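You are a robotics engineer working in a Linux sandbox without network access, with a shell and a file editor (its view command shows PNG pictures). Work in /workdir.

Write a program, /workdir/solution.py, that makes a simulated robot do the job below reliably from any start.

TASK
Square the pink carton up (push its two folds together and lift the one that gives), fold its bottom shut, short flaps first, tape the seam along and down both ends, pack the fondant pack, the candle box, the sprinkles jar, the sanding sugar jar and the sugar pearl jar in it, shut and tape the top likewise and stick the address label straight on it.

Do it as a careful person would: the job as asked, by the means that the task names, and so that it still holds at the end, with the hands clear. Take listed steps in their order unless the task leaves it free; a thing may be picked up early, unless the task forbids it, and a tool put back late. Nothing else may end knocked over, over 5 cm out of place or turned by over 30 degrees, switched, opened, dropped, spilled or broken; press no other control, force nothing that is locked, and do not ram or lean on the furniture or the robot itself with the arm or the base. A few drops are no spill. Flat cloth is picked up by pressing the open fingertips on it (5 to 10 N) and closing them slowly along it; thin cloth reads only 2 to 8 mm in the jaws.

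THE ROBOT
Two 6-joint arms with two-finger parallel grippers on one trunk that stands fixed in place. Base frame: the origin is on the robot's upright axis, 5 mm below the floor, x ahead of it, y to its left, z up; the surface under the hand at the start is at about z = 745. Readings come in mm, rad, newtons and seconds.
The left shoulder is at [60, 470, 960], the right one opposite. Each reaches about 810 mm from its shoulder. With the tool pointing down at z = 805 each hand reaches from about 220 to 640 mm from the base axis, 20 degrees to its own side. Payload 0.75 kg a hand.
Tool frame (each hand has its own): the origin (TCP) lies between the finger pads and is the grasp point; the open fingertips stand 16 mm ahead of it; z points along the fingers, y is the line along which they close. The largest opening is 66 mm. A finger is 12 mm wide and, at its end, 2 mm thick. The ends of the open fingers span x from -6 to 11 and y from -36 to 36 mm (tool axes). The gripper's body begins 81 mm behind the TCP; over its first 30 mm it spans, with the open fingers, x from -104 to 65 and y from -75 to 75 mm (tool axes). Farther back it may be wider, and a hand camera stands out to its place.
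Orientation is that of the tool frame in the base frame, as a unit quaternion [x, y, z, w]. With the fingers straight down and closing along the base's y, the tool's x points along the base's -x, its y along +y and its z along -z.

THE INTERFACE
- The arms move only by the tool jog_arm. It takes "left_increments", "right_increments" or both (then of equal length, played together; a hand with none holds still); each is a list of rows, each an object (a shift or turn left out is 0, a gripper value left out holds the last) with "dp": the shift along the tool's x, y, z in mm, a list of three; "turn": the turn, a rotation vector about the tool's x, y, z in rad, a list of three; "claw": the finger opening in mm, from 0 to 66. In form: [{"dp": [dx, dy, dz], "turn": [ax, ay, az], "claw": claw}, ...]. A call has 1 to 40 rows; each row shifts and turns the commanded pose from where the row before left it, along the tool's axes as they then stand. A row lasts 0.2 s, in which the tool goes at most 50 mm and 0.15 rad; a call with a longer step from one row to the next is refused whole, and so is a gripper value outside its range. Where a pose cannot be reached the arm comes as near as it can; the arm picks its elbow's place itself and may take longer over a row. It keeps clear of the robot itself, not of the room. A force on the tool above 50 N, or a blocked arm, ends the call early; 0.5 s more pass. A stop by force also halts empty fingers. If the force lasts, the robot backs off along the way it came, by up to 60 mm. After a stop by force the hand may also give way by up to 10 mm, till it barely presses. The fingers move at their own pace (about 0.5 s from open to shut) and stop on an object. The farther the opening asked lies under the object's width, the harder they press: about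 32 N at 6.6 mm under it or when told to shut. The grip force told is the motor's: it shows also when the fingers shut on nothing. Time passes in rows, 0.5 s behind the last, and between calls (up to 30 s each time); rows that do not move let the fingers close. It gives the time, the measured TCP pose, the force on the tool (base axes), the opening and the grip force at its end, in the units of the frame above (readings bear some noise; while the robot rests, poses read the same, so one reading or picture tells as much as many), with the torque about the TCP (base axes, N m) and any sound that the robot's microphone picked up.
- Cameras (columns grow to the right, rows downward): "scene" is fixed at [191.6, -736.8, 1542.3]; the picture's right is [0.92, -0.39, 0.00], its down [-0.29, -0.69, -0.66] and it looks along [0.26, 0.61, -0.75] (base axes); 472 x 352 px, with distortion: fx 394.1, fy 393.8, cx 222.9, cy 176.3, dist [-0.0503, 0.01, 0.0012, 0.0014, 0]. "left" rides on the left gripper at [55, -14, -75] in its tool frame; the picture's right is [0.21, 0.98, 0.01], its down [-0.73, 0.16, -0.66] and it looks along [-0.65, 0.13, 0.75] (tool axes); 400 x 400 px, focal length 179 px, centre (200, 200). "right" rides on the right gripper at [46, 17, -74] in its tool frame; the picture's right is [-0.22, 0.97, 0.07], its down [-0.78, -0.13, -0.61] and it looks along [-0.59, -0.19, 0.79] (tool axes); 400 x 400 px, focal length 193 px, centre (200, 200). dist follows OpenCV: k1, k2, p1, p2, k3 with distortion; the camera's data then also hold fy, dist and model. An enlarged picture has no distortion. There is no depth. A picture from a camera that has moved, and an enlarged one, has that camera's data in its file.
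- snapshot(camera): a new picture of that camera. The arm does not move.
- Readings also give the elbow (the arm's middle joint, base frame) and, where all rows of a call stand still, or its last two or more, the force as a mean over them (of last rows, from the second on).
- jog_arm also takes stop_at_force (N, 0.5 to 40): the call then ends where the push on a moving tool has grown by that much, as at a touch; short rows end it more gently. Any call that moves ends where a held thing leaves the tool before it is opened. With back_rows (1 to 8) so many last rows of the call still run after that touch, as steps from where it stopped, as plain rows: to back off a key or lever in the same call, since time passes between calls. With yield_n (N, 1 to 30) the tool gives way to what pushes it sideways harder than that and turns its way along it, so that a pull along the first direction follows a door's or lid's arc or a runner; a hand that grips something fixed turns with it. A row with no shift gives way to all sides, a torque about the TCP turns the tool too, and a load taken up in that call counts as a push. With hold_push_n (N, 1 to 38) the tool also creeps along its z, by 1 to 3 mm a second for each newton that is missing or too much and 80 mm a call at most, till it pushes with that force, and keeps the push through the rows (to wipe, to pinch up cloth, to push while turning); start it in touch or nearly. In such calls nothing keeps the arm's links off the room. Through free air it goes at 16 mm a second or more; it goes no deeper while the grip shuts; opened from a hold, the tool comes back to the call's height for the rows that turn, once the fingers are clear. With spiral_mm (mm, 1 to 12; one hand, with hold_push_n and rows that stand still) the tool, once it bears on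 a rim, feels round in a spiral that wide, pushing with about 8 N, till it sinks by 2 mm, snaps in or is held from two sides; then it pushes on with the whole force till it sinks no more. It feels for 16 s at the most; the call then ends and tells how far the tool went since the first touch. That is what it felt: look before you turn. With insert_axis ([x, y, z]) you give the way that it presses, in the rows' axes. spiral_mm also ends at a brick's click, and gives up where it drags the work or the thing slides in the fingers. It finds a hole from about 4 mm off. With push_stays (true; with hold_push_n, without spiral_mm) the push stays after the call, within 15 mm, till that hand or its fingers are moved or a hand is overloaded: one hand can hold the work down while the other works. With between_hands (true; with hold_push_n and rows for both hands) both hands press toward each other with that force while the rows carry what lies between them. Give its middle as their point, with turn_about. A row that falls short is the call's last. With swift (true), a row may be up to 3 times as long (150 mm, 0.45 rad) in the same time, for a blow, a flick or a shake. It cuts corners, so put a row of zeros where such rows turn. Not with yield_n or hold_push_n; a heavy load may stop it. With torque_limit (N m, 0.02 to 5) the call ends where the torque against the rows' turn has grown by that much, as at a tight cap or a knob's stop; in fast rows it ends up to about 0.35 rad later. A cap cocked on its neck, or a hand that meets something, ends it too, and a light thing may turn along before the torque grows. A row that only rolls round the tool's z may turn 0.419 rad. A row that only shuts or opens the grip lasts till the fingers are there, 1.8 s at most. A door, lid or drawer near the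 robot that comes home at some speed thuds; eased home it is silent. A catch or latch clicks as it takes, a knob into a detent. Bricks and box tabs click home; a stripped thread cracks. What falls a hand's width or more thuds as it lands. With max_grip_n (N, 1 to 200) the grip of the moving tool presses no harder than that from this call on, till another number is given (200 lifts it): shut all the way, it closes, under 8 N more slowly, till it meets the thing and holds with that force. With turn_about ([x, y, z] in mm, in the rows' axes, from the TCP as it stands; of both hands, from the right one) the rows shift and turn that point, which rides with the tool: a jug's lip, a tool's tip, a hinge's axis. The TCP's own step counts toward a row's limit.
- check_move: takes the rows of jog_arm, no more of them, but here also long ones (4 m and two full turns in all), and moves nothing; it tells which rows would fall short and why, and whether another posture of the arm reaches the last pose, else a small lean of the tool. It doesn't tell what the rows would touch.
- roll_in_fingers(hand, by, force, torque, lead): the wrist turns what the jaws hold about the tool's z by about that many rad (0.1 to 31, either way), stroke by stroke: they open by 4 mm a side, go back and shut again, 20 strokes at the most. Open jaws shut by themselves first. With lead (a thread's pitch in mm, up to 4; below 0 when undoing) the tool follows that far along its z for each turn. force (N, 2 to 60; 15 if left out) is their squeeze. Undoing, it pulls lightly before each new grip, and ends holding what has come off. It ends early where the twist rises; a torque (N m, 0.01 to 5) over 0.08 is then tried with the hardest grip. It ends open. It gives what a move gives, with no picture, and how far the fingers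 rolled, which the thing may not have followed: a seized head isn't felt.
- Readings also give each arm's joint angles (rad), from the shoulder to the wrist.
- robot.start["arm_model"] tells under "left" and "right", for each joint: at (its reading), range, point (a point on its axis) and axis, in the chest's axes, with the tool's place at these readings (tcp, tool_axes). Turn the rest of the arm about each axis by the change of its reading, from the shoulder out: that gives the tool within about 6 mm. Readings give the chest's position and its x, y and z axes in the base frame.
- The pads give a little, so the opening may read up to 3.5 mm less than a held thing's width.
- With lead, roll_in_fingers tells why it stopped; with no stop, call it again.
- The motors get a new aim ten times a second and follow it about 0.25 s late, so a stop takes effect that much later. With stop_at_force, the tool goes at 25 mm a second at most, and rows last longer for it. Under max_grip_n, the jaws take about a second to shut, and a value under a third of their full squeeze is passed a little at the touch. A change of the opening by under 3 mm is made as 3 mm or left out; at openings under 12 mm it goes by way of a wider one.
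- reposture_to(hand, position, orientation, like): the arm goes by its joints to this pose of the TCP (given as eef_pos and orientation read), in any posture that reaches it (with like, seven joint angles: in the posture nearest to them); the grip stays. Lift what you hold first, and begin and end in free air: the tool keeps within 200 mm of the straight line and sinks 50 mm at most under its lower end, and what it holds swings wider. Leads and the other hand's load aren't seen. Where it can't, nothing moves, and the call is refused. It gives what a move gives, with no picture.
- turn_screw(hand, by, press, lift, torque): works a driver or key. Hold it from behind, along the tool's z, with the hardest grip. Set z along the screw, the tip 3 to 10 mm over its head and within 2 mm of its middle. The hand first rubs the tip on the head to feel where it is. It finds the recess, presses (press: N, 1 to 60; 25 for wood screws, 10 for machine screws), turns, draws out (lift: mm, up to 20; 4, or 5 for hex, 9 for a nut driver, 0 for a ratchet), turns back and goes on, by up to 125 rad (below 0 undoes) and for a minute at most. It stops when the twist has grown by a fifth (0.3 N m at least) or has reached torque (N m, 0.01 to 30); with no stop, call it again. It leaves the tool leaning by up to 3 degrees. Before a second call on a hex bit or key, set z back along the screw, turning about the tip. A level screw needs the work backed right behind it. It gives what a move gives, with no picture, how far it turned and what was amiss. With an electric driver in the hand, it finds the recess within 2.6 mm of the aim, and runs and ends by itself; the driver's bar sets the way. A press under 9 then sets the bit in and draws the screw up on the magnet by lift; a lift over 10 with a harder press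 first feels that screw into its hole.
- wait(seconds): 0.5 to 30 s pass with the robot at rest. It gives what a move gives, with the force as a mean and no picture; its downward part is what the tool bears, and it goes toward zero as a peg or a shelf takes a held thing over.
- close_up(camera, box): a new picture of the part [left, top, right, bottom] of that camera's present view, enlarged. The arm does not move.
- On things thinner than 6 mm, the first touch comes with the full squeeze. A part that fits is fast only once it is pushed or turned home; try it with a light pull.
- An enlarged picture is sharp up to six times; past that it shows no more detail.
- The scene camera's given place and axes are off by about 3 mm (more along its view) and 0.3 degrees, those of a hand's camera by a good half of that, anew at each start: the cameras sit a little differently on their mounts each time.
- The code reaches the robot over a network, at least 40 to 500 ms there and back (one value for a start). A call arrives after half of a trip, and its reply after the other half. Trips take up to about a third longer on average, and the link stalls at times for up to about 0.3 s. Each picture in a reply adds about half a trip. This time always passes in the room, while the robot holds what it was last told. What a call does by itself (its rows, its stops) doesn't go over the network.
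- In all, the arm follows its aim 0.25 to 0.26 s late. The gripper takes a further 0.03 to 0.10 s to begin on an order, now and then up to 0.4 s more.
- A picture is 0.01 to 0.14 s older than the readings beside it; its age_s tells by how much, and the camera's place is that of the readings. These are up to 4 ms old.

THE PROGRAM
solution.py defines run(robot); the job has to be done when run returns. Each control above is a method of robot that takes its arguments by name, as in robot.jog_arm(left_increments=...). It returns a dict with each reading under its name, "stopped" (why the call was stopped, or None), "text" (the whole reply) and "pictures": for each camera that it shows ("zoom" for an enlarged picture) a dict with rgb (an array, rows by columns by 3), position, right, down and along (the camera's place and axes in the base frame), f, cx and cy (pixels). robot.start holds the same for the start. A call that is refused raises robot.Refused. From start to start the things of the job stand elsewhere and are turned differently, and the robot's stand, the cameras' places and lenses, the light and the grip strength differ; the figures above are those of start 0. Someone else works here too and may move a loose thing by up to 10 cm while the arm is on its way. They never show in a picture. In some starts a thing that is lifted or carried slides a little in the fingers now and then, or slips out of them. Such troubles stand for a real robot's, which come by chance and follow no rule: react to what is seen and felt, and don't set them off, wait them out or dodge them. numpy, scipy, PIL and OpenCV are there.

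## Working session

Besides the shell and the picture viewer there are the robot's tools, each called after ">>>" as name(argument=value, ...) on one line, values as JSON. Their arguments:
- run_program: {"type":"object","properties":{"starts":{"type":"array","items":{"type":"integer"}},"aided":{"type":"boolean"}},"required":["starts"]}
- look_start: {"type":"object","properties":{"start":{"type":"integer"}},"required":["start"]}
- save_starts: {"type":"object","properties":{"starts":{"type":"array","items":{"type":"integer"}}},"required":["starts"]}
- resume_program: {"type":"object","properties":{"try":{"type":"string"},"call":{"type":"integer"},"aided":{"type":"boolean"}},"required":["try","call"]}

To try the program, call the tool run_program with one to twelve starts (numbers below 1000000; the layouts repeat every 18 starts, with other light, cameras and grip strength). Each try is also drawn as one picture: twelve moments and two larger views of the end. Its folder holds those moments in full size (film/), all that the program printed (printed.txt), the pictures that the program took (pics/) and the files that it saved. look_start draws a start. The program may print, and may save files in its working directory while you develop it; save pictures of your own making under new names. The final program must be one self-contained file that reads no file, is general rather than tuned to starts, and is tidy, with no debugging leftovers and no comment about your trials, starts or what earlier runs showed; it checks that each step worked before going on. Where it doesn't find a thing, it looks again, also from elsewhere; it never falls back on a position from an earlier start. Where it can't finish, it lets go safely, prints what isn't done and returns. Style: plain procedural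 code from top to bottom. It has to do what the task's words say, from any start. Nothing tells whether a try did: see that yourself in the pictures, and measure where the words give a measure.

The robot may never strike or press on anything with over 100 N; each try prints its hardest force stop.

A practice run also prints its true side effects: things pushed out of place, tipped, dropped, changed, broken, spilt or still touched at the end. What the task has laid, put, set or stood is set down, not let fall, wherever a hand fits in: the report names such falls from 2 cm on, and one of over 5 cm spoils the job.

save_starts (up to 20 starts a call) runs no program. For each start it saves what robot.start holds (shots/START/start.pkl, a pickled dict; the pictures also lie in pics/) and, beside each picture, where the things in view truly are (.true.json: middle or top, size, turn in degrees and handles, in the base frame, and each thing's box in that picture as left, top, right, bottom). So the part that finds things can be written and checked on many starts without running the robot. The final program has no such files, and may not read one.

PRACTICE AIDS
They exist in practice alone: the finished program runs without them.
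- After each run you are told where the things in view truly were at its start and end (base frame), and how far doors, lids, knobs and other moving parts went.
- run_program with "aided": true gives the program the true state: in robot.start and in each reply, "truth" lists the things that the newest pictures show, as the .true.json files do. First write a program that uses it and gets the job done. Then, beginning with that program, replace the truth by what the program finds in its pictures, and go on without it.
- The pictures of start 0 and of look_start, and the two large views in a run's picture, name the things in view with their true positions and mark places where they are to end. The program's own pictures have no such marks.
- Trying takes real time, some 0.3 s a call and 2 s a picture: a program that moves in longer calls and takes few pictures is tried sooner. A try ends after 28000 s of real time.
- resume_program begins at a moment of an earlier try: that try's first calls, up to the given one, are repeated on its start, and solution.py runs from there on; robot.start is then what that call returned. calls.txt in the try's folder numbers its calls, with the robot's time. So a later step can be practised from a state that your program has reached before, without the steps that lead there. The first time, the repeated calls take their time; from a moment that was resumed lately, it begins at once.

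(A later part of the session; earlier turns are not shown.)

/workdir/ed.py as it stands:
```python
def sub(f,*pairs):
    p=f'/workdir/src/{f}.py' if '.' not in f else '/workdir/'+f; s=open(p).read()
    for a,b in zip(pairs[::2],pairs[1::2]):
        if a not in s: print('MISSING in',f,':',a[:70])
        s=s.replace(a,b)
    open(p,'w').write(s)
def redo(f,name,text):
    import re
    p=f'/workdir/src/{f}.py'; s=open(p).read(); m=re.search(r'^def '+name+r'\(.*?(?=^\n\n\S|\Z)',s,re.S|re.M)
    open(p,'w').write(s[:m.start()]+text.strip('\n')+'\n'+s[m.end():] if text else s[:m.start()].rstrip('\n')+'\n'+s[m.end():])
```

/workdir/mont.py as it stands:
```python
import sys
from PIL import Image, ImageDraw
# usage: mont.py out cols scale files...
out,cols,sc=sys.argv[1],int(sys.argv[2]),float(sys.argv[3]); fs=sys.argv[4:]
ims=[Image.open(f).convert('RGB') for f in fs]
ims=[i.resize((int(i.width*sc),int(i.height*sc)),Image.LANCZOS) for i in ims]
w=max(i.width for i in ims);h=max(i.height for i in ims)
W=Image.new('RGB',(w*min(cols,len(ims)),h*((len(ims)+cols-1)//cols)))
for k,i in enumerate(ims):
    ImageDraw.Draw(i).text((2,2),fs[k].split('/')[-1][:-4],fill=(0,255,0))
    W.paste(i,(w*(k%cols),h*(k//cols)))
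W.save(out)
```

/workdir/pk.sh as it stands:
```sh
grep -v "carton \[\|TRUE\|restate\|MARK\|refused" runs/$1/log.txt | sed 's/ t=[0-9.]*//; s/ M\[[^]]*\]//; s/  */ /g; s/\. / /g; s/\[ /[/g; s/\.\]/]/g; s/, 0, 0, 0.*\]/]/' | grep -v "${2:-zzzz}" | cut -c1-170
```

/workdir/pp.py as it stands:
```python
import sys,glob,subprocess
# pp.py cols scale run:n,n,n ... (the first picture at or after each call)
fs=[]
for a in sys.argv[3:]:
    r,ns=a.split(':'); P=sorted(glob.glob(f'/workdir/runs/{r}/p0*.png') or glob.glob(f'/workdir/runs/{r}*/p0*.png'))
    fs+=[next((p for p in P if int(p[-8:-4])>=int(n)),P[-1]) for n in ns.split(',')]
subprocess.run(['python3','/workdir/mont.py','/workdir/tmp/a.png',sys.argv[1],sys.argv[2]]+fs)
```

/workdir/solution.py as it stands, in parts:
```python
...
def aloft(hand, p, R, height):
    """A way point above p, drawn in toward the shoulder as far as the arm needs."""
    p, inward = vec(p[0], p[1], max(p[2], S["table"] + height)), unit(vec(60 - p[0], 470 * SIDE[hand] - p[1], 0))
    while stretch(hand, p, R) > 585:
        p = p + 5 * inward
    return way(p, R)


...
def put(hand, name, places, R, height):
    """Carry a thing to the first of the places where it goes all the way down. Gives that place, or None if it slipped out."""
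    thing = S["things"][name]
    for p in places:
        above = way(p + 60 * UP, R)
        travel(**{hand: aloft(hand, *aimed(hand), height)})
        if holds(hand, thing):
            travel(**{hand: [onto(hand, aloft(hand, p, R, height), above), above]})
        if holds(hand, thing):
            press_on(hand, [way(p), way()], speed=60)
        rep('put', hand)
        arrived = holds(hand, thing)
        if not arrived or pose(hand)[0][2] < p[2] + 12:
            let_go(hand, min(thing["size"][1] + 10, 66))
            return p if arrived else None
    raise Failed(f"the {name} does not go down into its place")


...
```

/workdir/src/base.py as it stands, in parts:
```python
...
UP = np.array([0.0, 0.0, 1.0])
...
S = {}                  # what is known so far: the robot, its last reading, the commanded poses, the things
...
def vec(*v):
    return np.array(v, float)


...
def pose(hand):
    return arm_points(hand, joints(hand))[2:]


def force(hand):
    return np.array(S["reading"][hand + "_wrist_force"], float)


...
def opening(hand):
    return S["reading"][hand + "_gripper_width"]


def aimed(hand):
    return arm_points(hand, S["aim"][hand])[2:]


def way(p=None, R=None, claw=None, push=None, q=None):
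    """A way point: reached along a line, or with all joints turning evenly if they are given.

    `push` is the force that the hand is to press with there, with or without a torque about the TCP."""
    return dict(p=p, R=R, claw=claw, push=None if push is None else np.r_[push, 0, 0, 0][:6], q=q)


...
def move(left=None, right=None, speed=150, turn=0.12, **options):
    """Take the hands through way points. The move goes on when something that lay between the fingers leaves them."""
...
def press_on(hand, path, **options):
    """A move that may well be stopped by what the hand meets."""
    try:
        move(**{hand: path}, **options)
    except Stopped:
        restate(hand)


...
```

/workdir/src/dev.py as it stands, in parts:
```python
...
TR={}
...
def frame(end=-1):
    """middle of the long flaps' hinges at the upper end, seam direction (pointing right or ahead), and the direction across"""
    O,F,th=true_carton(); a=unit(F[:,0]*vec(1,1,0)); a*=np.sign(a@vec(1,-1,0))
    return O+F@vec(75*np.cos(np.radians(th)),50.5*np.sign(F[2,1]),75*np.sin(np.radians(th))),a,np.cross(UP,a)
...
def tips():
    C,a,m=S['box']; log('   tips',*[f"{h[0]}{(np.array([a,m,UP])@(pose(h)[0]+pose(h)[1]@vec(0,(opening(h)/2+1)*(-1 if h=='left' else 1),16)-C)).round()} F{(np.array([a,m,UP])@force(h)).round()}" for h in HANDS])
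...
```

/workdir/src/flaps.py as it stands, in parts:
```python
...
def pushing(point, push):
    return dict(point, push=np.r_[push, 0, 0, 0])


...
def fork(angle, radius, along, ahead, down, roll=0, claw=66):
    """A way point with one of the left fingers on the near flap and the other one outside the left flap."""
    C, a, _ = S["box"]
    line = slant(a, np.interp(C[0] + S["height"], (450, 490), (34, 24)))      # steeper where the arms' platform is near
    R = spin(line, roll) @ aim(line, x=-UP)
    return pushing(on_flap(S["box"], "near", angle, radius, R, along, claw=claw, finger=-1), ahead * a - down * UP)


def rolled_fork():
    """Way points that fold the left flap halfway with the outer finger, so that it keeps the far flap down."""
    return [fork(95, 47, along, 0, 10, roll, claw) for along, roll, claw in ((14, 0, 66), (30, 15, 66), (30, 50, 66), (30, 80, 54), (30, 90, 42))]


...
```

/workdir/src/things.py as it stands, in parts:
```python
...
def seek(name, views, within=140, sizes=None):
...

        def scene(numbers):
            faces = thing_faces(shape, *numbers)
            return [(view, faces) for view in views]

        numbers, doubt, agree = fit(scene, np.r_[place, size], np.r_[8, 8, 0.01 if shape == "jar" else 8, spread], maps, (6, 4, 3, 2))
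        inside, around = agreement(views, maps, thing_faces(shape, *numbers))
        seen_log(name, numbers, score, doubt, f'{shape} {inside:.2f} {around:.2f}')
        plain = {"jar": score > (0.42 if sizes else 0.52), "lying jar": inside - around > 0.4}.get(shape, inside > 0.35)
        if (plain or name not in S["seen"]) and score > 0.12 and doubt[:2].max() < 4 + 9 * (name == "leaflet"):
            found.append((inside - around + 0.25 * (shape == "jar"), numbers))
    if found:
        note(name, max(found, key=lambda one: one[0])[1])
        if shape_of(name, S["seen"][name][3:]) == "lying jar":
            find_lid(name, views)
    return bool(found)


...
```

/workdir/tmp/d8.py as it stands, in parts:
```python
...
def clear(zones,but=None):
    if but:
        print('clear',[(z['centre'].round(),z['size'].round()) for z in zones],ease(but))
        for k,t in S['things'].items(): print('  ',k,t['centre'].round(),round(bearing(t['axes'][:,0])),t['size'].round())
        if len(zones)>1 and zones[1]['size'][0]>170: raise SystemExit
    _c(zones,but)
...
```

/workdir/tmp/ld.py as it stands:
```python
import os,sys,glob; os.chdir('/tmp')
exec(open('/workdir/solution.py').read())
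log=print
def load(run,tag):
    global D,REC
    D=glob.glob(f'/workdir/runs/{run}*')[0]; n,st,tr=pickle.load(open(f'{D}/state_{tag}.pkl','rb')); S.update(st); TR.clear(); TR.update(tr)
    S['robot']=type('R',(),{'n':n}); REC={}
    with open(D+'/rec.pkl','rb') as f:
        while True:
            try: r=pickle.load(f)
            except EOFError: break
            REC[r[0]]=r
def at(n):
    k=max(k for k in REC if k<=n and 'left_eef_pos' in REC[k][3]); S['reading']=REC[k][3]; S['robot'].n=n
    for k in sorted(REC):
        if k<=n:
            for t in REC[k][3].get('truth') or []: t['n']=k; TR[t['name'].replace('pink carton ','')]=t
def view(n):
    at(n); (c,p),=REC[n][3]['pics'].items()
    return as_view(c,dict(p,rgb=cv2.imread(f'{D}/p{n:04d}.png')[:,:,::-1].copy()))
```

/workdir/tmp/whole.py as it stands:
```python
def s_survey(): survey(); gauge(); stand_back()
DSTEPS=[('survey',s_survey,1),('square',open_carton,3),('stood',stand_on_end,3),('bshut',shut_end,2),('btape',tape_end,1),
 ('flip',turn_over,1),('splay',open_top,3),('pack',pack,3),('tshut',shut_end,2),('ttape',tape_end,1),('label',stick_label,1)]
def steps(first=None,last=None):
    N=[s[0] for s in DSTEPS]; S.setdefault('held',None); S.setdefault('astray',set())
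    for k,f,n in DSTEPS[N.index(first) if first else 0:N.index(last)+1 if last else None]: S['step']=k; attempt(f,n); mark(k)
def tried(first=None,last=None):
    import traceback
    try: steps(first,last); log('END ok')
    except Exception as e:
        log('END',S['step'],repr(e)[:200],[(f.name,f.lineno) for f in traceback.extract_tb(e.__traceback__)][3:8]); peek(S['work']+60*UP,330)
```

```bash
cd /workdir && cat > tmp/e.py <<'E'
from ed import *
sub('things','0.25 * (shape == "jar")','0.15 * (shape == "jar")',
'{"jar": score > (0.42 if sizes else 0.52), ','{"jar": score > 0.42 if sizes else score > 0.52 and around < 0.18, ')
redo('goods','let_go','''
def let_go(hand, claw, strip=0):
    """Open the hand and draw it back; first it goes `strip` deeper, which frees what clings to a finger."""
    (p, R), S["held"] = aimed(hand), None
    move(**{hand: [way(claw=claw), way(), way(), way(p - strip * UP), way(), way(p), way(p - 50 * R[:, 2]), aloft(hand, p - 50 * R[:, 2], R, 210)]},
         speed=120, max_grip_n=200)
''')
sub('goods','let_go(hand, min(thing["size"][1] + 10, 66))','let_go(hand, min(max(opening(hand), thing["size"][1]) + 10, 66), 9)')
E
PYTHONPATH=. python3 tmp/e.py; grep -n let_go src/*.py | cut -c1-150; sed -n '12,38p;74,245p' src/flaps.py
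```

```text
src/dev.py:166:            travel(right=[A,way(q=q)]); move(right=[way(claw=66),way()]); log('SABOTAGE',name,round(f,2)); let_go(hand,66)
src/dev.py:179:            travel(**{hand:ws[0]}); move(**{hand:[way(claw=66),way()]}); log('SABOTAGE',name); move(**{hand:aloft(hand,p,Q,170)}); let_
src/goods.py:90:    let_go(hand, 66)
src/goods.py:95:def let_go(hand, claw, strip=0):
src/goods.py:115:            let_go(hand, min(max(opening(hand), thing["size"][1]) + 10, 66), 9)
src/tape.py:53:            let_go("right", 50)
def on_flap(box, flap, angle, radius, R, along=0.0, face=1, press=0.0, claw=0, finger=0):
    """A way point with the fingertips on a flap that is folded in by `angle`, on its outer (1) or inner (-1) face.

    `along` is the place along the hinge, ahead or to the left; `finger` picks one fingertip of an open hand."""
    out, side, hinge, _ = flap_hinge(box, flap)
    s, c = np.sin(np.radians(angle)), np.cos(np.radians(angle))
    normal = face * (c * out + s * UP)
    tip = hinge + along * side + radius * (c * UP - s * out) + 3 * normal
    return way(tip - R @ vec(0, finger * (claw / 2 + 1), TIP), R, claw, -press * normal)


def raised(point, by):
    return dict(point, p=point["p"] + (by * UP if np.isscalar(by) else by), push=None)


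def pushing(point, push):
    return dict(point, push=np.r_[push, 0, 0, 0])


def slant(direction, pitch):
    return unit(direction) * np.cos(np.radians(pitch)) - UP * np.sin(np.radians(pitch))


def hooked(direction):
    """Tool axes that slant down in that direction with one finger above the other, so that its pad faces downward."""
    return aim(slant(direction, 48), x=np.cross(UP, direction))

    else:
        grip, off = on_flap(box, held, angle, 14, R[other], face=-1), on_flap(box, held, 15, 70, R[other])
    travel(**{hand: [onto(hand, raised(arc[0], 45), *arc), arc[0]], other: [onto(other, raised(off, 30), grip), off]})
    move(**{other: [grip, way(claw=0), way()]}, speed=80)
    move(**{hand: arc[1:-1], other: [pushing(way(), -press * out * length / 220) for press in (3.5, 3.5, 2.5, 1.5)]}, speed=70)
    rep(); peek(C, 240)
    move(**{hand: [arc[-1], raised(arc[-1], 70)], other: [way(), way(claw=off["claw"]), off, raised(off, 30)]}, speed=100)
    S["folds"][FLAPS.index(flap)] = -0.5 * most
    stand_back()


def open_top():
    """Bend all four upper flaps outward till they stay clear of the gripper."""
    for _ in range(10):
        set_carton()
        upright = [flap for flap in ("left", "right", "near", "far") if S["standing"][4 + FLAPS.index(flap)] > -30]
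        if not upright:
            return
        splay(upright[0])
    raise Failed("the top flaps do not stay open")


def erect():
    """Set the carton in its place, and stand the long flaps up if they lean outward."""
    for beyond in (10, 22, 34, None):
        box = C, a, m = set_carton(9 if S["height"] > 150 else 14)
        if beyond is None or (S["standing"][[5, 7]] > (-13, -24)).all():
            return box
        arcs = {hand: [on_flap(box, hand, angle, radius, aim(-SIDE[hand] * m - 0.45 * UP, x=-UP), press=press, claw=50) for angle, radius, press in
                       ((-75, 100, 0), (-55, 55, 1), (-25, 55, 3), (beyond, 55, 4), (-40, 60, 0))] for hand in HANDS}
        travel(**{hand: [onto(hand, raised(arc[0], 90), *arc), arc[0]] for hand, arc in arcs.items()})
        move(**{hand: arc[1:] + [raised(arc[-1], 130)] for hand, arc in arcs.items()}, speed=70)
        S["folds"][[1, 3]] = -12
        stand_back()


def fold_far_flap():
    """Hold the carton by its near flap, draw the far one in, and take that end's edge between the right fingers."""
    box = C, a, m = S["box"] = erect()
    start, R = min(S["standing"][4], S["standing"][6], 0) - 5, aim(-0.8 * m - UP, x=-m)
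    gather = ((start - 20, 65 - start / 2, 0), (start, 58, 0.5), (0, 55, 1))
    hold = [on_flap(box, "near", angle, radius, R, 15, 1, press, 50, 1) for angle, radius, press in gather] + [on_flap(box, "near", 3, 55, R, 15)]
    pull = [on_flap(box, "far", angle, radius, aim(np.interp(angle, (-40, 75), (0.5, 0)) * m - UP, x=m), -8, 1, press, 50, 1)
            for angle, radius, press in gather + ((25, 58, 2), (50, 58, 3), (80, 54, 4), (110, 50, 4))]
    travel(left=[onto("left", raised(hold[0], 50), *hold), hold[0]], right=[onto("right", raised(pull[0], 50), *pull), pull[0]])
    move(left=hold[1:] + [way()] * 3, right=pull[1:3], speed=60)
    move(left=[pushing(hold[-1], press * a) for press in (2, 2.5, 1.5, 0)], right=pull[3:], speed=60)
    tips(); peek(C, 240)
    move(right=[raised(pull[-1], 80), astride(12, 66, 56), astride(14, 0, 56)], speed=80)
    if S["height"] > 150:
        move(right=[astride(16, -30, 60, 4), astride(8, -30, 19, 4)] + [astride(8, -30, 19, 4)] * 10, speed=60)
        tips(); peek(C, 240)
        move(right=astride(13, -30, 30, 4))
    else:
        move(right=[astride(16, -20, 60, 12), astride(20, -20, 48, 12)], speed=60)
    tips(); peek(C, 240); mark('far')
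    travel(left=[way(claw=40), way(), way(hold[-1]["p"] - 60 * R[:, 2])])


def astride(inside, height, claw, press=0):
    """A way point with one of the right fingers outside the far wall and the other over the far flap."""
    C, a, m = S["box"]
    return way(C + (111.5 - inside) * a + (height + TIP - 3.5) * UP, aim(-UP, x=m), claw, -press * UP)


def fork(angle, radius, along, ahead, down, roll=0, claw=66):
    """A way point with one of the left fingers on the near flap and the other one outside the left flap."""
    C, a, _ = S["box"]
    line = slant(a, np.interp(C[0] + S["height"], (450, 490), (34, 24)))      # steeper where the arms' platform is near
    R = spin(line, roll) @ aim(line, x=-UP)
    return pushing(on_flap(S["box"], "near", angle, radius, R, along, claw=claw, finger=-1), ahead * a - down * UP)


def rolled_fork():
    """Way points that fold the left flap halfway with the outer finger, so that it keeps the far flap down."""
    return [fork(95, 47, along, 0, 10, roll, claw) for along, roll, claw in ((14, 0, 66), (30, 15, 66), (30, 50, 66), (30, 80, 54), (30, 90, 42))]


def fold_near_flap():
    """Push the near flap in. The far one cannot be creased far in over the goods, so there it is held down."""
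    aside = np.clip(38 - S["standing"][5], 30, 54)
    push = [fork(*step) for step in ((-25, 65, aside, 0, 0), (0, 62, aside, 1, 0), (25, 62, aside - 8, 3, 1),
                                     (50, 62, aside / 2, 3, 2), (75, 56, 14, 1.5, 4), (94, 48, 12, 1, 14))]
    travel(left=[onto("left", raised(push[0], 60), *push), push[0]])
    move(left=push[1:], speed=60)
    if S["height"] < 150:
        move(left=rolled_fork(), speed=40)
    tips(); peek(S["box"][0], 240); mark('fork')
    move(right=[astride(16, -20, 60), astride(16, 10, 60), astride(16, 90, 60)], speed=80)


def fold_right_flap():
    """Fold the right flap over the short ones, and draw the left hand out as it comes down.

    The upper finger ends on the flap and the lower one at the wall, where it keeps the carton from sliding."""
    box = C, a, m = S["box"]
    arc = [on_flap(box, "right", angle, radius, hooked(m), -62, 1, press, 66, 1) for angle, radius, press in
           ((-35, 65, 0), (0, 58, 2), (25, 58, 4), (50, 56, 5), (65, 50, 6), (75, 47, 8), (90, 45, 11))]
    travel(right=[onto("right", raised(arc[0], 70), *arc), arc[0]])
    move(right=arc[1:-2], speed=60)
    rep(); peek(C, 240); mark('right')
    if S["height"] < 150:
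        move(left=rolled_fork()[::-1], speed=40)
        rep(); peek(C, 240)
    p = aimed("left")[0]
    move(left=[way(p + 3 * UP - 15 * a, claw=66), way(p - 50 * a + 10 * UP), way(p - 75 * a + 28 * UP)], right=arc[-2:], speed=60)
    travel(left=way(aimed("left")[0] + 60 * UP + 40 * m))
    S["folds"] = vec(90, 0, 90, 90)
    mark('out')


def fold_left_flap():
    box = C, a, m = locate_carton()
    if S["standing"][[4, 6]].min() < 55:
        raise Failed("the short flaps did not stay under the long ones")
    start = S["standing"][5]
    fold = [on_flap(box, "left", angle, 58, hooked(spin(UP, -40) @ a), -80, 1, press) for angle, press in
            zip(np.r_[start - 35, np.linspace(start, 90, 5)], (0, 1, 3, 4, 5, 8))]
    travel(left=[onto("left", raised(fold[0], 70), *fold), fold[0]])
    move(left=fold[1:], speed=60)
    rep('crease')


def hold_seam(beyond):
    """Set the left finger so far beyond the seam that its pad holds both long flaps; the right hand holds them meanwhile."""
    S["folds"] = vec(90, 90, 90, 50)
    box = C, a, m = see_carton()
    both = [on_flap(box, "right", angle, 46, aim(-UP, x=-a), 10, 1, press, 66, -1) for angle, press in ((15, 0), (45, 2), (70, 5), (90, 14))]
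    travel(right=[onto("right", raised(both[0], 70), *both), both[0]])
    move(right=both[1:], speed=60)
    S["folds"][:] = 90
    box = C, a, m = locate_carton()
    hold = on_flap(box, "left", 90, 76.5 + beyond, hooked(spin(UP, -40) @ a), -88, 1, 12, 66, 1)
    travel(left=[way(), way(aimed("left")[0] + 35 * UP - 5 * a), raised(hold, 60 * UP - 14 * a), raised(hold, 20 * UP - 10 * a)], speed=80)
    travel(left=raised(hold, 10), speed=40)
    move(left=[raised(hold, 0), hold, hold], speed=40)
    rep('hold'); peek(C, 240)
    travel(right=[way(), raised(both[-1], 100)])


def shut_end():
    """Fold the upper flaps, the short ones first, and leave the left hand on the left one."""
    fold_far_flap()
    fold_near_flap()
    fold_right_flap()
    fold_left_flap()
    travel(right=[way()] + [way(aimed("right")[0] + up * UP - back * S["box"][2]) for up, back in ((30, 30), (90, 120))])


def hold_shut():
    """Get both long flaps under the left finger."""
    beyond = 7
    for _ in range(4):
        hold_seam(beyond)
        see_carton()
        left, right = S["standing"][[5, 7]]
        if min(left, right) > 70:
            return stand_back(["right"])
        beyond += 4 * np.sign(left - right)
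        lift_left_hand()
        S["folds"] = vec(90, 50, 90, 50)
        fold_left_flap()
    raise Failed("the long flaps could not be held shut")


def lift_left_hand():
    p, (_, a, m) = aimed("left")[0], carton_box()
    travel(left=[way(), way(p + 25 * UP - 25 * a), way(p + 110 * UP - 40 * a + 60 * m)])
```

```bash
cd /workdir && cat tmp/tr.py | head -30; sed -n '/MARK pack/,$p' runs/135_start21/log.txt | grep -v "restate\|refused" | sed 's/ t=[0-9.]*//; s/  */ /g; s/\. / /g; s/\[ /[/g; s/\.\]/]/g' | cut -c1-190 | head -50
```

```text
import sys
exec(open('/workdir/tmp/ld.py').read())
run,tag,a0,b0=sys.argv[1:5]; load(run,tag); C,a,m=S['box']; B=np.array([a,m,UP])
for n in range(int(a0),int(b0)+1):
    if 'left_eef_pos' not in REC[n][3]: continue
    at(n); S.update(REC[n+1][4])
    print(n,*[f"{h[0]}{(B@(pose(h)[0]+pose(h)[1]@vec(0,(opening(h)/2+1)*(-1 if h=='left' else 1),16)-C)).round()} e{(B@(pose(h)[0]-aimed(h)[0])).round()} F{(B@force(h)).round()} s{strain(h):.0f} w{opening(h):.0f}" for h in HANDS])
MARK pack call 683 t 1304.8 23:42:43
[687] carton [416 -210 -14 92 -51 -56 -48 -51] err [0.5 -0.9 0.2] 88 in 0.75 out 0.02 [86 73 105]
[687] TRUE fbf=90 rbf=90 btf=-56 ftf=-49 ltf=-48 rtf=-51 bw=92 lw=88 rw=88 carton:[402 -285 788] y165 t90
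[695] carton [421 -173 -16 92 -52 -56 -48 -52] err [0.5 -0.4 0.2] 88 in 0.75 out 0.02 [85 68 106]
[695] TRUE fbf=90 rbf=90 btf=-56 ftf=-50 ltf=-48 rtf=-51 bw=92 lw=88 rw=88 carton:[405 -247 788] y163 t90
[702] carton [422 -173 -17 92 -51 -6 -48 -9] err [0.6 -0.2 0.1] 88 in 0.78 out 0.02 [101 58 108]
[702] TRUE fbf=90 rbf=90 btf=-6 ftf=-10 ltf=-48 rtf=-51 bw=92 lw=88 rw=88 carton:[405 -248 788] y163 t90
 tips l[-111 16 49] F[4 -5 -0] r[65 -15 -14] F[-6 -5 20]
[706] TRUE fbf=90 lbf=90 btf=-7 ftf=-10 ltf=104 rtf=0 bw=92 lw=88 rw=88 carton:[401 -248 788] y161 t90
 tips l[-112 16 49] F[-4 2 -0] r[116 -1 -14] F[-0 -3 23]
[709] TRUE fbf=90 lbf=90 btf=-7 ftf=-10 ltf=105 rtf=-0 bw=92 lw=88 rw=88 carton:[401 -248 788] y161 t90
MARK far call 709 t 1360.7 23:43:43
 [713] stopped in row 17 (left hand): the arm was blocked; the commanded pose is now the measured one
RETRY shut_end Stopped('a hand was stopped in row 17 (left hand): the arm was blocked; the commanded pose is now the measured one')
[714] TRUE lbf=90 rbf=90 btf=40 ftf=-10 ltf=105 rtf=88 bw=92 lw=88 rw=88 carton:[403 -247 788] y161 t90
 [717] stopped in row 8 (left hand): the force on the tool passed its limit at 50 N (the readings are from after the stop); the commanded pose is now the measured one
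[726] carton [405 -106 -44 87 -21 -39 48 -17] err [3.5 -28.1 -14.3] 88 in 0.61 out 0.13 [26 23 30]
[726] TRUE rbf=90 btf=-6 ftf=-10 ltf=62 rtf=55 bw=92 lw=88 rw=88 carton:[369 -146 788] y150 t90
[726] carton [401 -78 -30 92 29 -8 48 -11] err [-0.7 -0.3 0.2] 88 in 0.77 out 0.00 [83 95 74]
[726] TRUE rbf=90 btf=-6 ftf=-10 ltf=62 rtf=55 bw=92 lw=88 rw=88 carton:[369 -146 788] y150 t90
[734] carton [416 -162 -17 93 18 -6 52 -11] err [0.2 0.4 -0.1] 88 in 0.78 out 0.01 [91 86 108]
[734] TRUE fbf=90 rbf=90 btf=-6 ftf=-11 ltf=62 rtf=55 bw=92 lw=88 rw=88 carton:[399 -237 788] y163 t90
 tips l[-110 15 47] F[15 -11 -3] r[59 -4 -17] F[-6 -3 16]
[738] TRUE fbf=90 lbf=90 btf=-6 ftf=-11 ltf=105 rtf=55 bw=92 lw=88 rw=88 carton:[399 -237 788] y163 t90
 tips l[-111 15 47] F[15 -11 -2] r[118 3 -14] F[3 1 21]
[741] TRUE fbf=90 lbf=90 btf=-6 ftf=-11 ltf=105 rtf=55 bw=92 lw=88 rw=88 carton:[399 -237 788] y163 t90
MARK far call 741 t 1431.3 23:45:10
 tips l[-59 37 6] F[-23 26 24] r[119 2 -15] F[-2 -3 19]
[746] TRUE lbf=90 rbf=90 btf=40 ftf=-11 ltf=105 rtf=88 bw=92 lw=88 rw=88 carton:[399 -237 788] y163 t90
MARK fork call 746 t 1447.1 23:45:35
 [747] stopped in row 6 (left hand): the held thing left the tool; the commanded pose is now the measured one
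 [750] stopped in row 11 (right hand): the force on the tool passed its limit at 60 N (the readings are from after the stop); the commanded pose is now the measured one
RETRY shut_end Stopped('a hand was stopped in row 11 (right hand): the force on the tool passed its limit at 60 N (the readings are from after the stop); the commanded pose is now the measur
[751] TRUE bbf=90 fbf=90 rbf=90 btf=51 ftf=52 ltf=88 rtf=90 bw=91 rw=89 carton:[397 -241 788] y162 t90
END tshut Stopped('a hand was stopped in row 11 (right hand): the force on the tool passed its limit at 60 N (the readings are from after the stop); the commanded pose is now the measured on
[758] TRUE fbf=90 rbf=90 btf=4 ftf=8 ltf=78 rtf=65 bw=91 rw=89 carton:[397 -241 788] y162 t90
```

```bash
cd /workdir && for d in runs/13[15]_start*; do echo -n "$d: "; sed -n '/MARK pack/,$p' $d/log.txt | grep -B2 "MARK fork\|MARK right" | grep "tips\| | l\|TRUE" | sed 's/ t=[0-9.]*//; s/  */ /g; s/\. / /g; s/\[ /[/g; s/\.\]/]/g; s/ M\[[^]]*\]//g; s/ p\[[^]]*\]//g; s/.*TRUE.*\(btf=[-0-9]*\).*\(ftf=[-0-9]*\).*/\1 \2/; s/ r\[.*//' | head -4 | tr '\n' ' ' | cut -c1-200; done; python3 pp.py 3 1 135_start21:714,746,751
```

```text
runs/131_start1:  tips l[-55 37 2] F[-10 13 16] btf=43 ftf=-13 [557] | l e[10 2 0] F[0 1 14] w40.2 | r e[2 1 1] F[-5 -5 9] w65.9 btf=50 ftf=64 
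runs/131_start10: runs/131_start15:  tips l[-57 38 1] F[-14 19 18] btf=40 ftf=-15 [553] | l e[13 5 0] F[1 1 12] w41.4 | r e[4 1 8] F[-12 -18 26] w66.0 btf=48 ftf=57 
runs/131_start16: runs/131_start2:  tips l[-55 42 2] F[-16 22 19] btf=43 ftf=-16 [813] | l e[12 7 2] F[-2 13 16] w40.7 | r e[3 3 1] F[0 0 7] w66.0 btf=50 ftf=61 
runs/131_start3: runs/131_start5:  tips l[-68 21 -2] F[-3 5 14] btf=-32 ftf=-9 [564] | l e[13 5 1] F[0 6 14] w39.8 | r e[3 -2 0] F[-5 -14 11] w65.0 btf=-32 ftf=6 
runs/131_start8:  tips l[-55 37 6] F[-15 22 21] btf=41 ftf=-15 [600] | l e[10 1 4] F[0 4 15] w41.4 | r e[1 1 4] F[0 -1 8] w65.9 btf=50 ftf=62 
runs/135_start10:  tips l[-55 38 -10] F[-3 15 10] btf=63 ftf=0 [619] | l e[11 6 -6] F[-1 13 10] w40.9 | r e[-1 3 2] F[3 0 8] w65.9 btf=63 ftf=55 
runs/135_start21:  tips l[-59 37 6] F[-23 26 24] btf=40 ftf=-11 
runs/135_start22:  tips l[-52 43 -1] F[-9 18 18] btf=46 ftf=-6 [646] | l e[15 7 2] F[-1 19 9] w41.4 | r e[3 5 3] F[-1 -4 7] w66.1 btf=49 ftf=61 
runs/135_start24:  tips l[-57 38 1] F[-14 22 17] btf=45 ftf=-12 [638] | l e[8 3 2] F[-1 3 14] w41.0 | r e[0 3 3] F[0 -3 10] w65.9 btf=51 ftf=61 
runs/135_start29:  tips l[-52 40 -2] F[-7 12 12] btf=31 ftf=-9 [584] | l e[23 11 3] F[2 11 13] w45.0 | r e[5 -2 0] F[-2 -10 12] w66.0 btf=36 ftf=65 
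runs/135_start34:  tips l[-55 36 -1] F[-9 14 16] btf=44 ftf=-8 [537] | l e[11 3 3] F[3 -6 9] w41.7 | r e[5 -1 0] F[1 -5 9] w65.9 btf=46 ftf=65 
runs/135_start35: runs/135_start5:  tips l[-62 31 -2] F[-4 10 14] btf=59 ftf=-8 [539] | l e[1 0 2] F[-1 9 14] w41.2 | r e[1 7 2] F[0 0 8] w66.0 btf=59 ftf=57 
```

View /workdir/tmp/a.png

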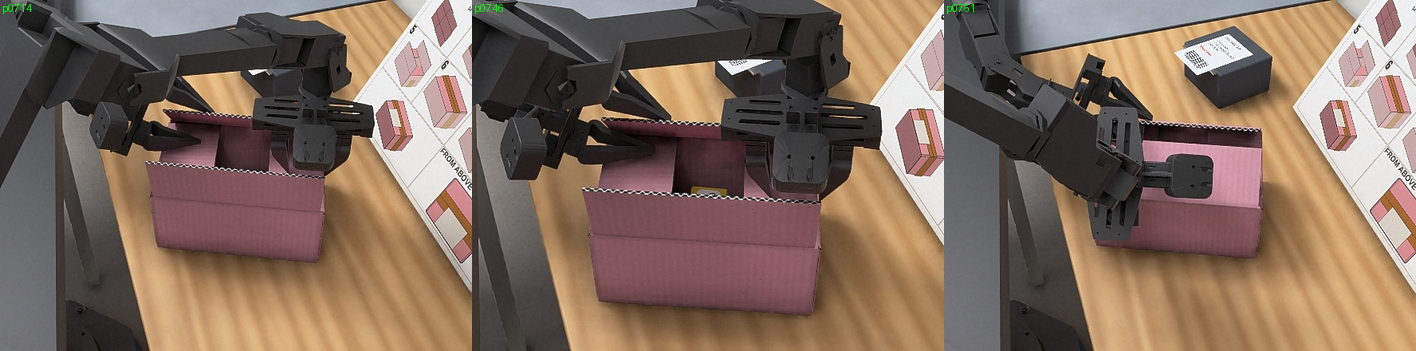

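```bash
cd /workdir && cat > tmp/t1.py <<'E'
exec(open('/workdir/tmp/ld.py').read())
import re
for run in sorted(glob.glob('/workdir/runs/13[15]_start*')):
    if not os.path.exists(run+'/state_fork.pkl'): continue
    load(run[14:]+'/../'+run[14:],'fork') if 0 else None
    D=run; n,st,tr=pickle.load(open(f'{D}/state_fork.pkl','rb')); S.update(st); TR.clear(); TR.update(tr); S['robot']=type('R',(),{'n':n}); REC={}
    with open(D+'/rec.pkl','rb') as f:
        while True:
            try: r=pickle.load(f)
            except EOFError: break
            REC[r[0]]=r
    o=[]
    for n in list(map(int,re.findall(r'MARK right call (\d+)',open(D+'/log.txt').read())))+[750]*('start21' in run):
        for t in TR.values(): t['n']=0
        at(n); C,a,m=frame(); C=C+S['gauge']; B=np.array([a,m,UP]); p,R=pose('right')
        o+=[(B@(p+R@vec(0,-34,16)-C)).round().astype(int),'F',(B@force('right')).round().astype(int),'|']
    print(run[14:],*o)
E
python3 -W ignore tmp/t1.py; sed -n '/MARK stood/,/MARK bshut/p' runs/135_start21/log.txt | grep -v "restate\|refused" | sed 's/ t=[0-9.]*//; s/  */ /g; s/\. / /g; s/\[ /[/g; s/\.\]/]/g; s/ .tf=[-0-9]*//g; s/ .w=[0-9]*//g' | cut -c1-150 | head -30
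```

```text
131_start1 [-68 -81 -16] F [ 2 -4 13] | [-63 -81 -19] F [-4 -7  9] |
131_start10 [-79 -81 -18] F [ 1 -5 16] |
131_start15 [-78 -81 -13] F [ -3 -11  22] | [-68 -79 -13] F [ -7 -21  27] |
131_start16 [-85 -82 -22] F [-3 -7 22] |
131_start2 [-77 -87 -21] F [ 4  1 10] | [-58 -82 -19] F [0 0 8] |
131_start3 [-71 -81 -18] F [ 2 -8 14] |
131_start5 [-71 -81 -17] F [ 1 -4 14] | [ -53 -129  -21] F [  1 -15  12] | [ -59 -124  -16] F [  0 -21  21] |
131_start8 [-69 -81 -20] F [ 3 -4 12] | [-69 -81 -17] F [ 1 -2  9] |
135_start10 [-81 -81 -17] F [ 1 -6 16] | [-67 -90 -19] F [3 1 8] |
135_start21 [-63 -80  -8] F [ -4 -10  25] | [-59 -79  -6] F [ 0 -3  1] |
135_start22 [-81 -80 -23] F [ 3 -6 11] | [-67 -80 -18] F [-1 -4  8] |
135_start24 [-76 -79 -22] F [ 2 -4  9] | [-67 -78 -18] F [ 0 -4 10] |
135_start29 [-72 -80 -22] F [ 2 -5 13] | [-64 -78 -21] F [  1 -10  12] |
135_start34 [-67 -80 -23] F [ 2 -5  9] | [-63 -79 -20] F [ 3 -5  9] |
135_start35 [-75 -79 -13] F [ -5 -17  27] |
135_start5 [-72 -82 -21] F [ 3 -5 13] | [-59 -90 -19] F [1 0 9] |
MARK stood call 250 t 432.2 23:25:59
[254] carton [485 -234 -91 80 -0 2 3 -0] err [0.2 0.4 0.5] 79 in 0.87 out 0.01 [72 80 69]
[254] TRUE bbf=1 fbf=1 lbf=0 rbf=0 carton:[412 -219 862] y-91 t90
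[261] carton [468 -150 1 90 50 10 -31 0] err [-51.1 -23.6 18.4] 76 in 0.68 out 0.23 [7 27 6]
[261] TRUE bbf=1 fbf=-1 lbf=-0 rbf=0 carton:[482 -192 862] y-18 t90
[261] carton [519 -124 -18 77 1 1 -0 -4] err [-0.1 1.7 -0.1] 76 in 0.86 out 0.03 [71 67 57]
[261] TRUE bbf=1 fbf=-1 lbf=-0 rbf=0 carton:[482 -192 862] y-18 t90
[268] carton [418 -167 -17 76 -1 1 -0 -9] err [0.7 1.5 -1.2] 76 in 0.83 out 0.02 [84 60 78]
[268] TRUE bbf=1 fbf=-1 lbf=-0 rbf=0 carton:[382 -236 862] y-16 t90
 tips l[-107 14 57] F[16 -14 4] r[71 -12 -19] F[1 2 7]
[272] TRUE bbf=1 fbf=-1 lbf=-1 rbf=114 carton:[399 -248 862] y-16 t90
 tips l[-110 15 57] F[-5 4 -0] r[118 -1 -33] F[-9 -8 4]
[275] TRUE bbf=1 fbf=-1 lbf=-1 rbf=153 carton:[399 -246 862] y-16 t90
 tips l[-111 15 57] F[-4 5 1] r[117 -4 -40] F[12 12 2]
[277] TRUE bbf=1 fbf=-1 lbf=-1 rbf=145 carton:[398 -246 862] y-16 t90
MARK far call 277 t 492.8 23:27:13
 tips l[-84 -18 14] F[-6 -6 24] r[120 -10 -41] F[10 6 1]
[281] TRUE bbf=1 fbf=-6 lbf=69 rbf=145 carton:[400 -264 862] y-10 t90
MARK fork call 281 t 504.2 23:27:32
 [284] stopped in row 6 (right hand): the force on the tool passed its limit at 51 N (the readings are from after the stop); the commanded pose is now
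RETRY shut_end Stopped('a hand was stopped in row 6 (right hand): the force on the tool passed its limit at 51 N (the readings are from after the stop
[285] TRUE bbf=0 fbf=16 lbf=72 rbf=88 carton:[422 -252 862] y-10 t90
[295] carton [410 -167 -22 91 40 -0 42 4] err [0.4 -0.6 -0.1] 91 in 0.87 out 0.01 [71 75 97]
[295] TRUE bbf=-0 fbf=4 lbf=42 rbf=87 carton:[384 -238 862] y-22 t90
[302] carton [422 -166 -15 88 40 -1 39 3] err [-0.2 -0.8 -0 ] 88 in 0.86 out 0.01 [73 81 98]
[302] TRUE bbf=-0 fbf=1 lbf=41 rbf=87 carton:[402 -239 862] y-15 t90
 tips l[-108 16 47] F[17 -13 0] r[63 -6 -22] F[-1 1 4]
[306] TRUE bbf=-0 fbf=1 lbf=41 rbf=114 carton:[402 -239 862] y-15 t90
 tips l[-109 16 47] F[17 -14 2] r[115 -1 -33] F[-11 -11 4]
[309] TRUE bbf=-0 fbf=2 lbf=41 rbf=154 carton:[403 -237 864] y-15 t90
```

```bash
cd /workdir && cat > tmp/e.py <<'E'
from ed import *
sub('flaps','((14, 0, 66), (30, 15, 66), (30, 50, 66), (30, 80, 54), (30, 90, 42))','((22, 0, 66), (30, 15, 66), (30, 50, 66), (30, 75, 56), (30, 85, 50))',
'''(0, 62, aside, 1, 0), (25, 62, aside - 8, 3, 1),
                                     (50, 62, aside / 2, 3, 2), (75, 56, 14, 1.5, 4), (94, 48, 12, 1, 14))]''',
'''(0, 62, aside, 2, 0), (25, 62, aside - 3, 3.5, 1),
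                                     (50, 62, aside / 2 + 11, 3.5, 2), (75, 56, 25, 2, 4), (94, 48, 23, 1, 12))]''',
'''        move(left=rolled_fork(), speed=40)
    tips()''','''        press_on("left", rolled_fork(), speed=40)
        move(left=pushing(way(), -10 * UP))
    else:
        move(left=fork(94, 48, 15, 1, 14), speed=40)
    tips()''',
'((-35, 65, 0), (0, 58, 2), (25, 58, 4), (50, 56, 5), (65, 50, 6), (75, 47, 8), (90, 45, 11))','((-35, 62, 0), (0, 53, 2), (25, 48, 4), (50, 42, 5), (65, 39, 6), (75, 39, 8), (90, 42, 12))')
E
PYTHONPATH=. python3 tmp/e.py; sed -i "s/shut_end,2/shut_end,4/g" tmp/whole.py; cat src/open.py
```

```text
# ---------------------------------------------------------------- squaring the carton up

def flat_block(x, y, yaw, margin):
    return block((x, y, S["table"]), spin(UP, yaw), (370 + 2 * margin, 251 + 2 * margin, 200))


def at_left_fold(flat, s, z, pitch=50, ahead=0, down=0):
    """The left fingertips at s along the carton, counted from the middle of its lower long wall."""
    a = heading(flat[2])
    R = aim(slant(a, pitch), x=np.cross(a, UP))
    return way(vec(*flat[:2], S["table"] + z) + (s - 75) * a - TIP * R[:, 2], R, 0, ahead * a - down * UP)


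def at_right_fold(flat, s, z, pitch=81, back=0, down=0, finger=-1):
    """The right hand's leading fingertip at s along the carton; `finger` tells which fingertip bears the push."""
    a = heading(flat[2])
    R, push = aim(slant(-a, pitch), x=np.cross(a, UP)), -back * a - down * UP
    return way(vec(*flat[:2], S["table"] + z) + (s - 75) * a - R @ vec(0, -34, TIP), R, 66,
               np.r_[push, np.cross(R @ vec(0, finger * 0.034, 0.016), push)])


def fold_zones(flat):
    """The room that the hands need at the two folds."""
    Q, middle = spin(UP, flat[2]), vec(*flat[:2], S["table"])
    return [block(middle + Q @ vec(-260, 0, 50), Q, (170, 76, 100)), block(middle + Q @ vec(-290, 70, 110), Q, (100, 110, 100)),
            block(middle + Q @ vec(200, 0, 50), Q, (60, 50, 100))]


def slide_path(goal, bulge):
    change = np.r_[goal[:2] - S["flat"][:2], wrap(goal[2] - S["flat"][2])]
    return [S["flat"] + t * change + np.sin(np.pi * t) * np.r_[bulge, 0] for t in np.linspace(0, 1, 9)]


def best_slide(goals):
    """Of the places for the flat carton the one with most room, and the way to it."""
    fixed = np.vstack([footprint(S["things"][name]) for name in ("gun", "handle", "roller", "label")])
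    goods, ways = [footprint(S["things"][name]) for name in GRIP_FORCE], []
    for goal in goals:
        if reaches("left", at_left_fold(goal, -130, 120), at_left_fold(goal, -100, 0), at_left_fold(goal, -100, 0, 41)):
            for bulge in vec((0, 0), (0, -50), (-50, 0), (50, 0), (0, 50), (-40, -40), (0, -100)):
                path = slide_path(goal, bulge)
                zones = [flat_block(*place, 0) for place in path[2:]] + fold_zones(goal)
                room = min(gaps(fixed, zones).min(), gaps(np.vstack([footprint(zone) for zone in zones[:7]]), [S["things"]["leaflet"]]).min())
                merit = (4 * min(room, 15) - 10 * sum(gaps(ring, zones).min() < 5 for ring in goods) - 0.05 * np.linalg.norm(bulge)
                         - 0.3 * max(4 * abs(path[-1][2] - path[0][2]) - np.linalg.norm(np.diff(path, axis=0)[:, :2], axis=1).sum(), 0) ** 0.9
                         - np.abs(goal - (S["work"][0] + 10, -270, -85)) @ (0.2, 0.05, 0.3))
                ways.append((merit, room, path))
    log('slide', *[np.round(v) for v in max(ways, key=lambda w: w[0])[:2]], np.array(max(ways, key=lambda w: w[0])[2][::4]).round().tolist())
    return max(ways, key=lambda w: w[0])[2]


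def slide(path, press, friction, claw, speed):
    """Draw the flat carton along a path, with the right hand's fingertips pressed on it."""
    def on_carton(x, y, yaw):
        return way(vec(x, y, S["table"] + 11 + TIP) + claw / 2 * heading(yaw), aim(-UP, x=heading(yaw)), claw, -9 * UP)

    ways = [on_carton(*place) for place in path + [path[-1] + (0, 0, np.clip(path[-1][2] - path[0][2], -2, 2))]]
    drags = [friction * step / (np.linalg.norm(step) + 0.5) for step in np.gradient([point["p"] for point in ways], axis=0)]
    pulls = [pushing(point, press * (drag - UP)) for point, drag in zip(ways, drags[:1] + drags)]
    travel(right=[onto("right", raised(ways[0], 110), *ways), raised(ways[0], 20)])
    move(right=[raised(ways[0], 0), ways[0]], speed=50)
    rep('press', 'right')
    press_on("right", pulls if speed < 100 else pulls[:1] + pulls[3::3], speed=speed, turn=speed / 900, hold_push_n=press - 3)
    rep('slid', 'right')
    move(right=[way(aimed("right")[0] + up * UP) for up in (0, 0, 110)], speed=70)
    restate("right")
    stand_back(["right"])
    S["flat"] = path[-1]


def lay_out():
    """Slide the flat carton to where both hands reach its folds, and take the goods out of the way.

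    Where the fingertips skid on the carton, a brisker stroke takes it along."""
    goal = best_slide(lattice((S["work"][0] - 30, S["work"][0] + 30, 4), (-320, -160, 9), (-103, -79, 4)))[-1]
    stand = [block(S["work"] + 30 * heading(S["yaw"]), spin(UP, S["yaw"]), (440, 230, 200)), block(S["work"], np.eye(3), (290, 290, 200), True)]

    def amiss():
        return max(np.linalg.norm(S["flat"][:2] - goal[:2]) / 14, abs(wrap(S["flat"][2] - goal[2])) / 6)

    skids = 0
    for attempt in range(12):
        path, S["carton blocks"] = best_slide([goal]), [dict(flat_block(*S["flat"], 0), size=vec(370, 251, 24))]
        clear([flat_block(*place, 3) for place in path[2:]] + fold_zones(goal) + stand)
        planned = S["flat"]
        see_flat_carton()
        before = amiss()
        if before < max(1, 0.2 * attempt):
            S["carton blocks"] = []
            return
        if np.linalg.norm(S["flat"] - planned) < 15:
            manner = ((15, 0.75, 0, 130), (14, 0.75, 55, 130))[skids % 2] if skids else (12, 0.45, 66, 45)
            slide([place + (S["flat"] - planned) * (1 - k / 8) for k, place in enumerate(path)], *manner)
            see_flat_carton()
            skids += amiss() > 0.7 * before
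    raise Failed("the flat carton could not be slid into reach")


def square_up(corner, height):
    """Push the two folds together, lift the one that gives, and bend it well over so that it stays square.

    The carton stands open by `corner` degrees at first; a flat one's edge is met `height` over the table."""
    flat = S["flat"]

    def fold(angle, push=0, pitch=81, down=0, s=0, z=0):
        c, h = 150 * heading(angle)[:2]
        line = push * unit((220 + c, h))
        return at_right_fold(flat, 110 + c + s, h + z - 1, pitch, line[0], line[1] + down, 1 if down else -1)

    def stop(pitch, push=7):
        return at_left_fold(flat, -110, 1, pitch, push, 3)

    travel(left=[onto("left", at_left_fold(flat, -130, 120)), at_left_fold(flat, -130, 20)],
           right=[onto("right", fold(corner, s=30, z=120 - corner)), fold(corner, s=30, z=17)])
    move(left=[at_left_fold(flat, -118, 12), at_left_fold(flat, -116, 1, 50, 0, 2), at_left_fold(flat, -116, 1, 50, 2, 2)], speed=30)
    if corner:
        move(right=[fold(corner, s=20, z=-4), fold(corner, 3)], speed=30)
    else:
        corner = lift_fold(height)
    move(left=[stop(pitch) for pitch in (48, 47, 45, 42, 41)], right=[fold(angle, 6) for angle in np.linspace(corner, 100, 5)], speed=50)
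    rep('100'); peek(vec(*flat[:2], 800), 240)
    move(right=fold(100, 3, 90, 16, 0, -3), speed=60)
    move(left=[at_left_fold(flat, -112, 3, 41), at_left_fold(flat, -122, 25, 42), at_left_fold(flat, -145, 100, 42), at_left_fold(flat, -230, 190, 45)], speed=80)
    move(right=[fold(angle, 0, 90, 14, angle - 100, -3) for angle in (110, 120, 133, 133)], speed=40)
    rep('135'); peek(vec(*flat[:2], 800), 240)
    S["robot"].wait(seconds=2)
    move(right=[fold(angle, 0, 90, 0, 33) for angle in (133, 120, 105, 90)] + [fold(90, 0, 90, 0, 55, 50)], speed=50)
    stand_back()


def lift_fold(height):
    """Squeeze the flat carton ever harder while its right fold is raised, till it gives. Gives how far it is open then."""
    flat = S["flat"]
    for s in (280, 274, 268):
        travel(right=at_right_fold(flat, s, height), speed=30)
    move(right=at_right_fold(flat, 254, height, 81, 2), speed=30)
    log('at', (pose('right')[0] + pose('right')[1] @ vec(0, -34, TIP))[2] - S['table'])
    for push, tilt in ((5, 1.5), (6, 4), (8, 7), (10, 10), (12, 13), (15, 16), (18, 19)):
        c, h = heading(tilt)[:2]
        move(left=[at_left_fold(flat, -116, 1, 50, min(push, 9), 3)] * 2, right=[at_right_fold(flat, 370 * c - 115, 370 * h + height - 6.5, 81, push * c, push * h)] * 2, speed=40)
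        p, R = pose("right")
        span = np.linalg.norm(p + R @ vec(0, -34, TIP) - vec(*flat[:2], S["table"] + 3) + 190 * heading(flat[2]))
        if span < 361:
            break
    log('push', push, round(span)); peek(vec(*flat[:2], 780), 240)
    return max(40, 2.5 * tilt)


def open_carton():
    corner = 0
    for height in (7.8, 5.8, 9.3, 7.8, 4.5):
        if not corner:
            lay_out()
        try:
            square_up(corner, height)
        except Stopped:
            retreat()
        x, y, yaw = S["flat"]
        for corner, back in ((90, 40), (60, 70), (30, 75)):
            S["lying"], found = match_carton(lying_faces, np.r_[(x, y) - back * heading(yaw)[:2], yaw, corner], (12, 12, 5, 12))
            if found:
                break
        corner = S["lying"][3] if found and S["lying"][3] > 12 else 0
        if abs(corner - 90) < 14:
            return
        if corner:
            S["flat"] = S["lying"][:3] + 75 * heading(S["lying"][2])
        else:
            see_flat_carton()
    raise Failed("the carton could not be squared up")


def stand_on_end():
    S["lying"], found = match_carton(lying_faces, S["lying"], (12, 12, 5, 12))
    if found:
        tip_up(*S["lying"])
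    if "height" not in S:
        raise Failed("the squared carton is not to be seen")
    see_carton()


def tip_up(x, y, yaw, corner):
    """Take the squared carton by the upper one of its near flaps and tip it up onto its far ones."""
    a, b = heading(yaw), heading(yaw + 90)
    edge, grip = vec(x, y, S["table"] + 3) + 125.5 * b, 151.5 * UP + (150 * heading(corner)[0] - 20) * a - 242.5 * b
    draw = (S["work"] - (15, 65, 0) - edge - 76 * b) * (1, 1, 0)
    ways = [way(edge + spin(a, -t) @ grip + draw * t / 90 + 0.08 * min(t, 70, 4 * (90 - t)) * UP, spin(a, -max(t, 28)) @ aim(b, x=a)) for t in range(0, 91, 10)]
    before = way(ways[0]["p"] - 50 * ways[0]["R"][:, 2], ways[0]["R"], 50)
    travel(right=[onto("right", raised(before, 60), before, *ways), before])
    move(right=[ways[0], way(claw=0), way()], speed=60)
    S.update(height=175.5, standing=np.r_[(edge + 76 * b + draw)[:2], yaw], folds=np.zeros(4))
    move(right=ways + [way()], speed=80)
    rep('tipped', 'right'); peek(S["work"] + 90 * UP, 260)
    move(right=[way(claw=40), way(), raised(ways[-1], 70)], speed=80)
    stand_back(["right"])
```

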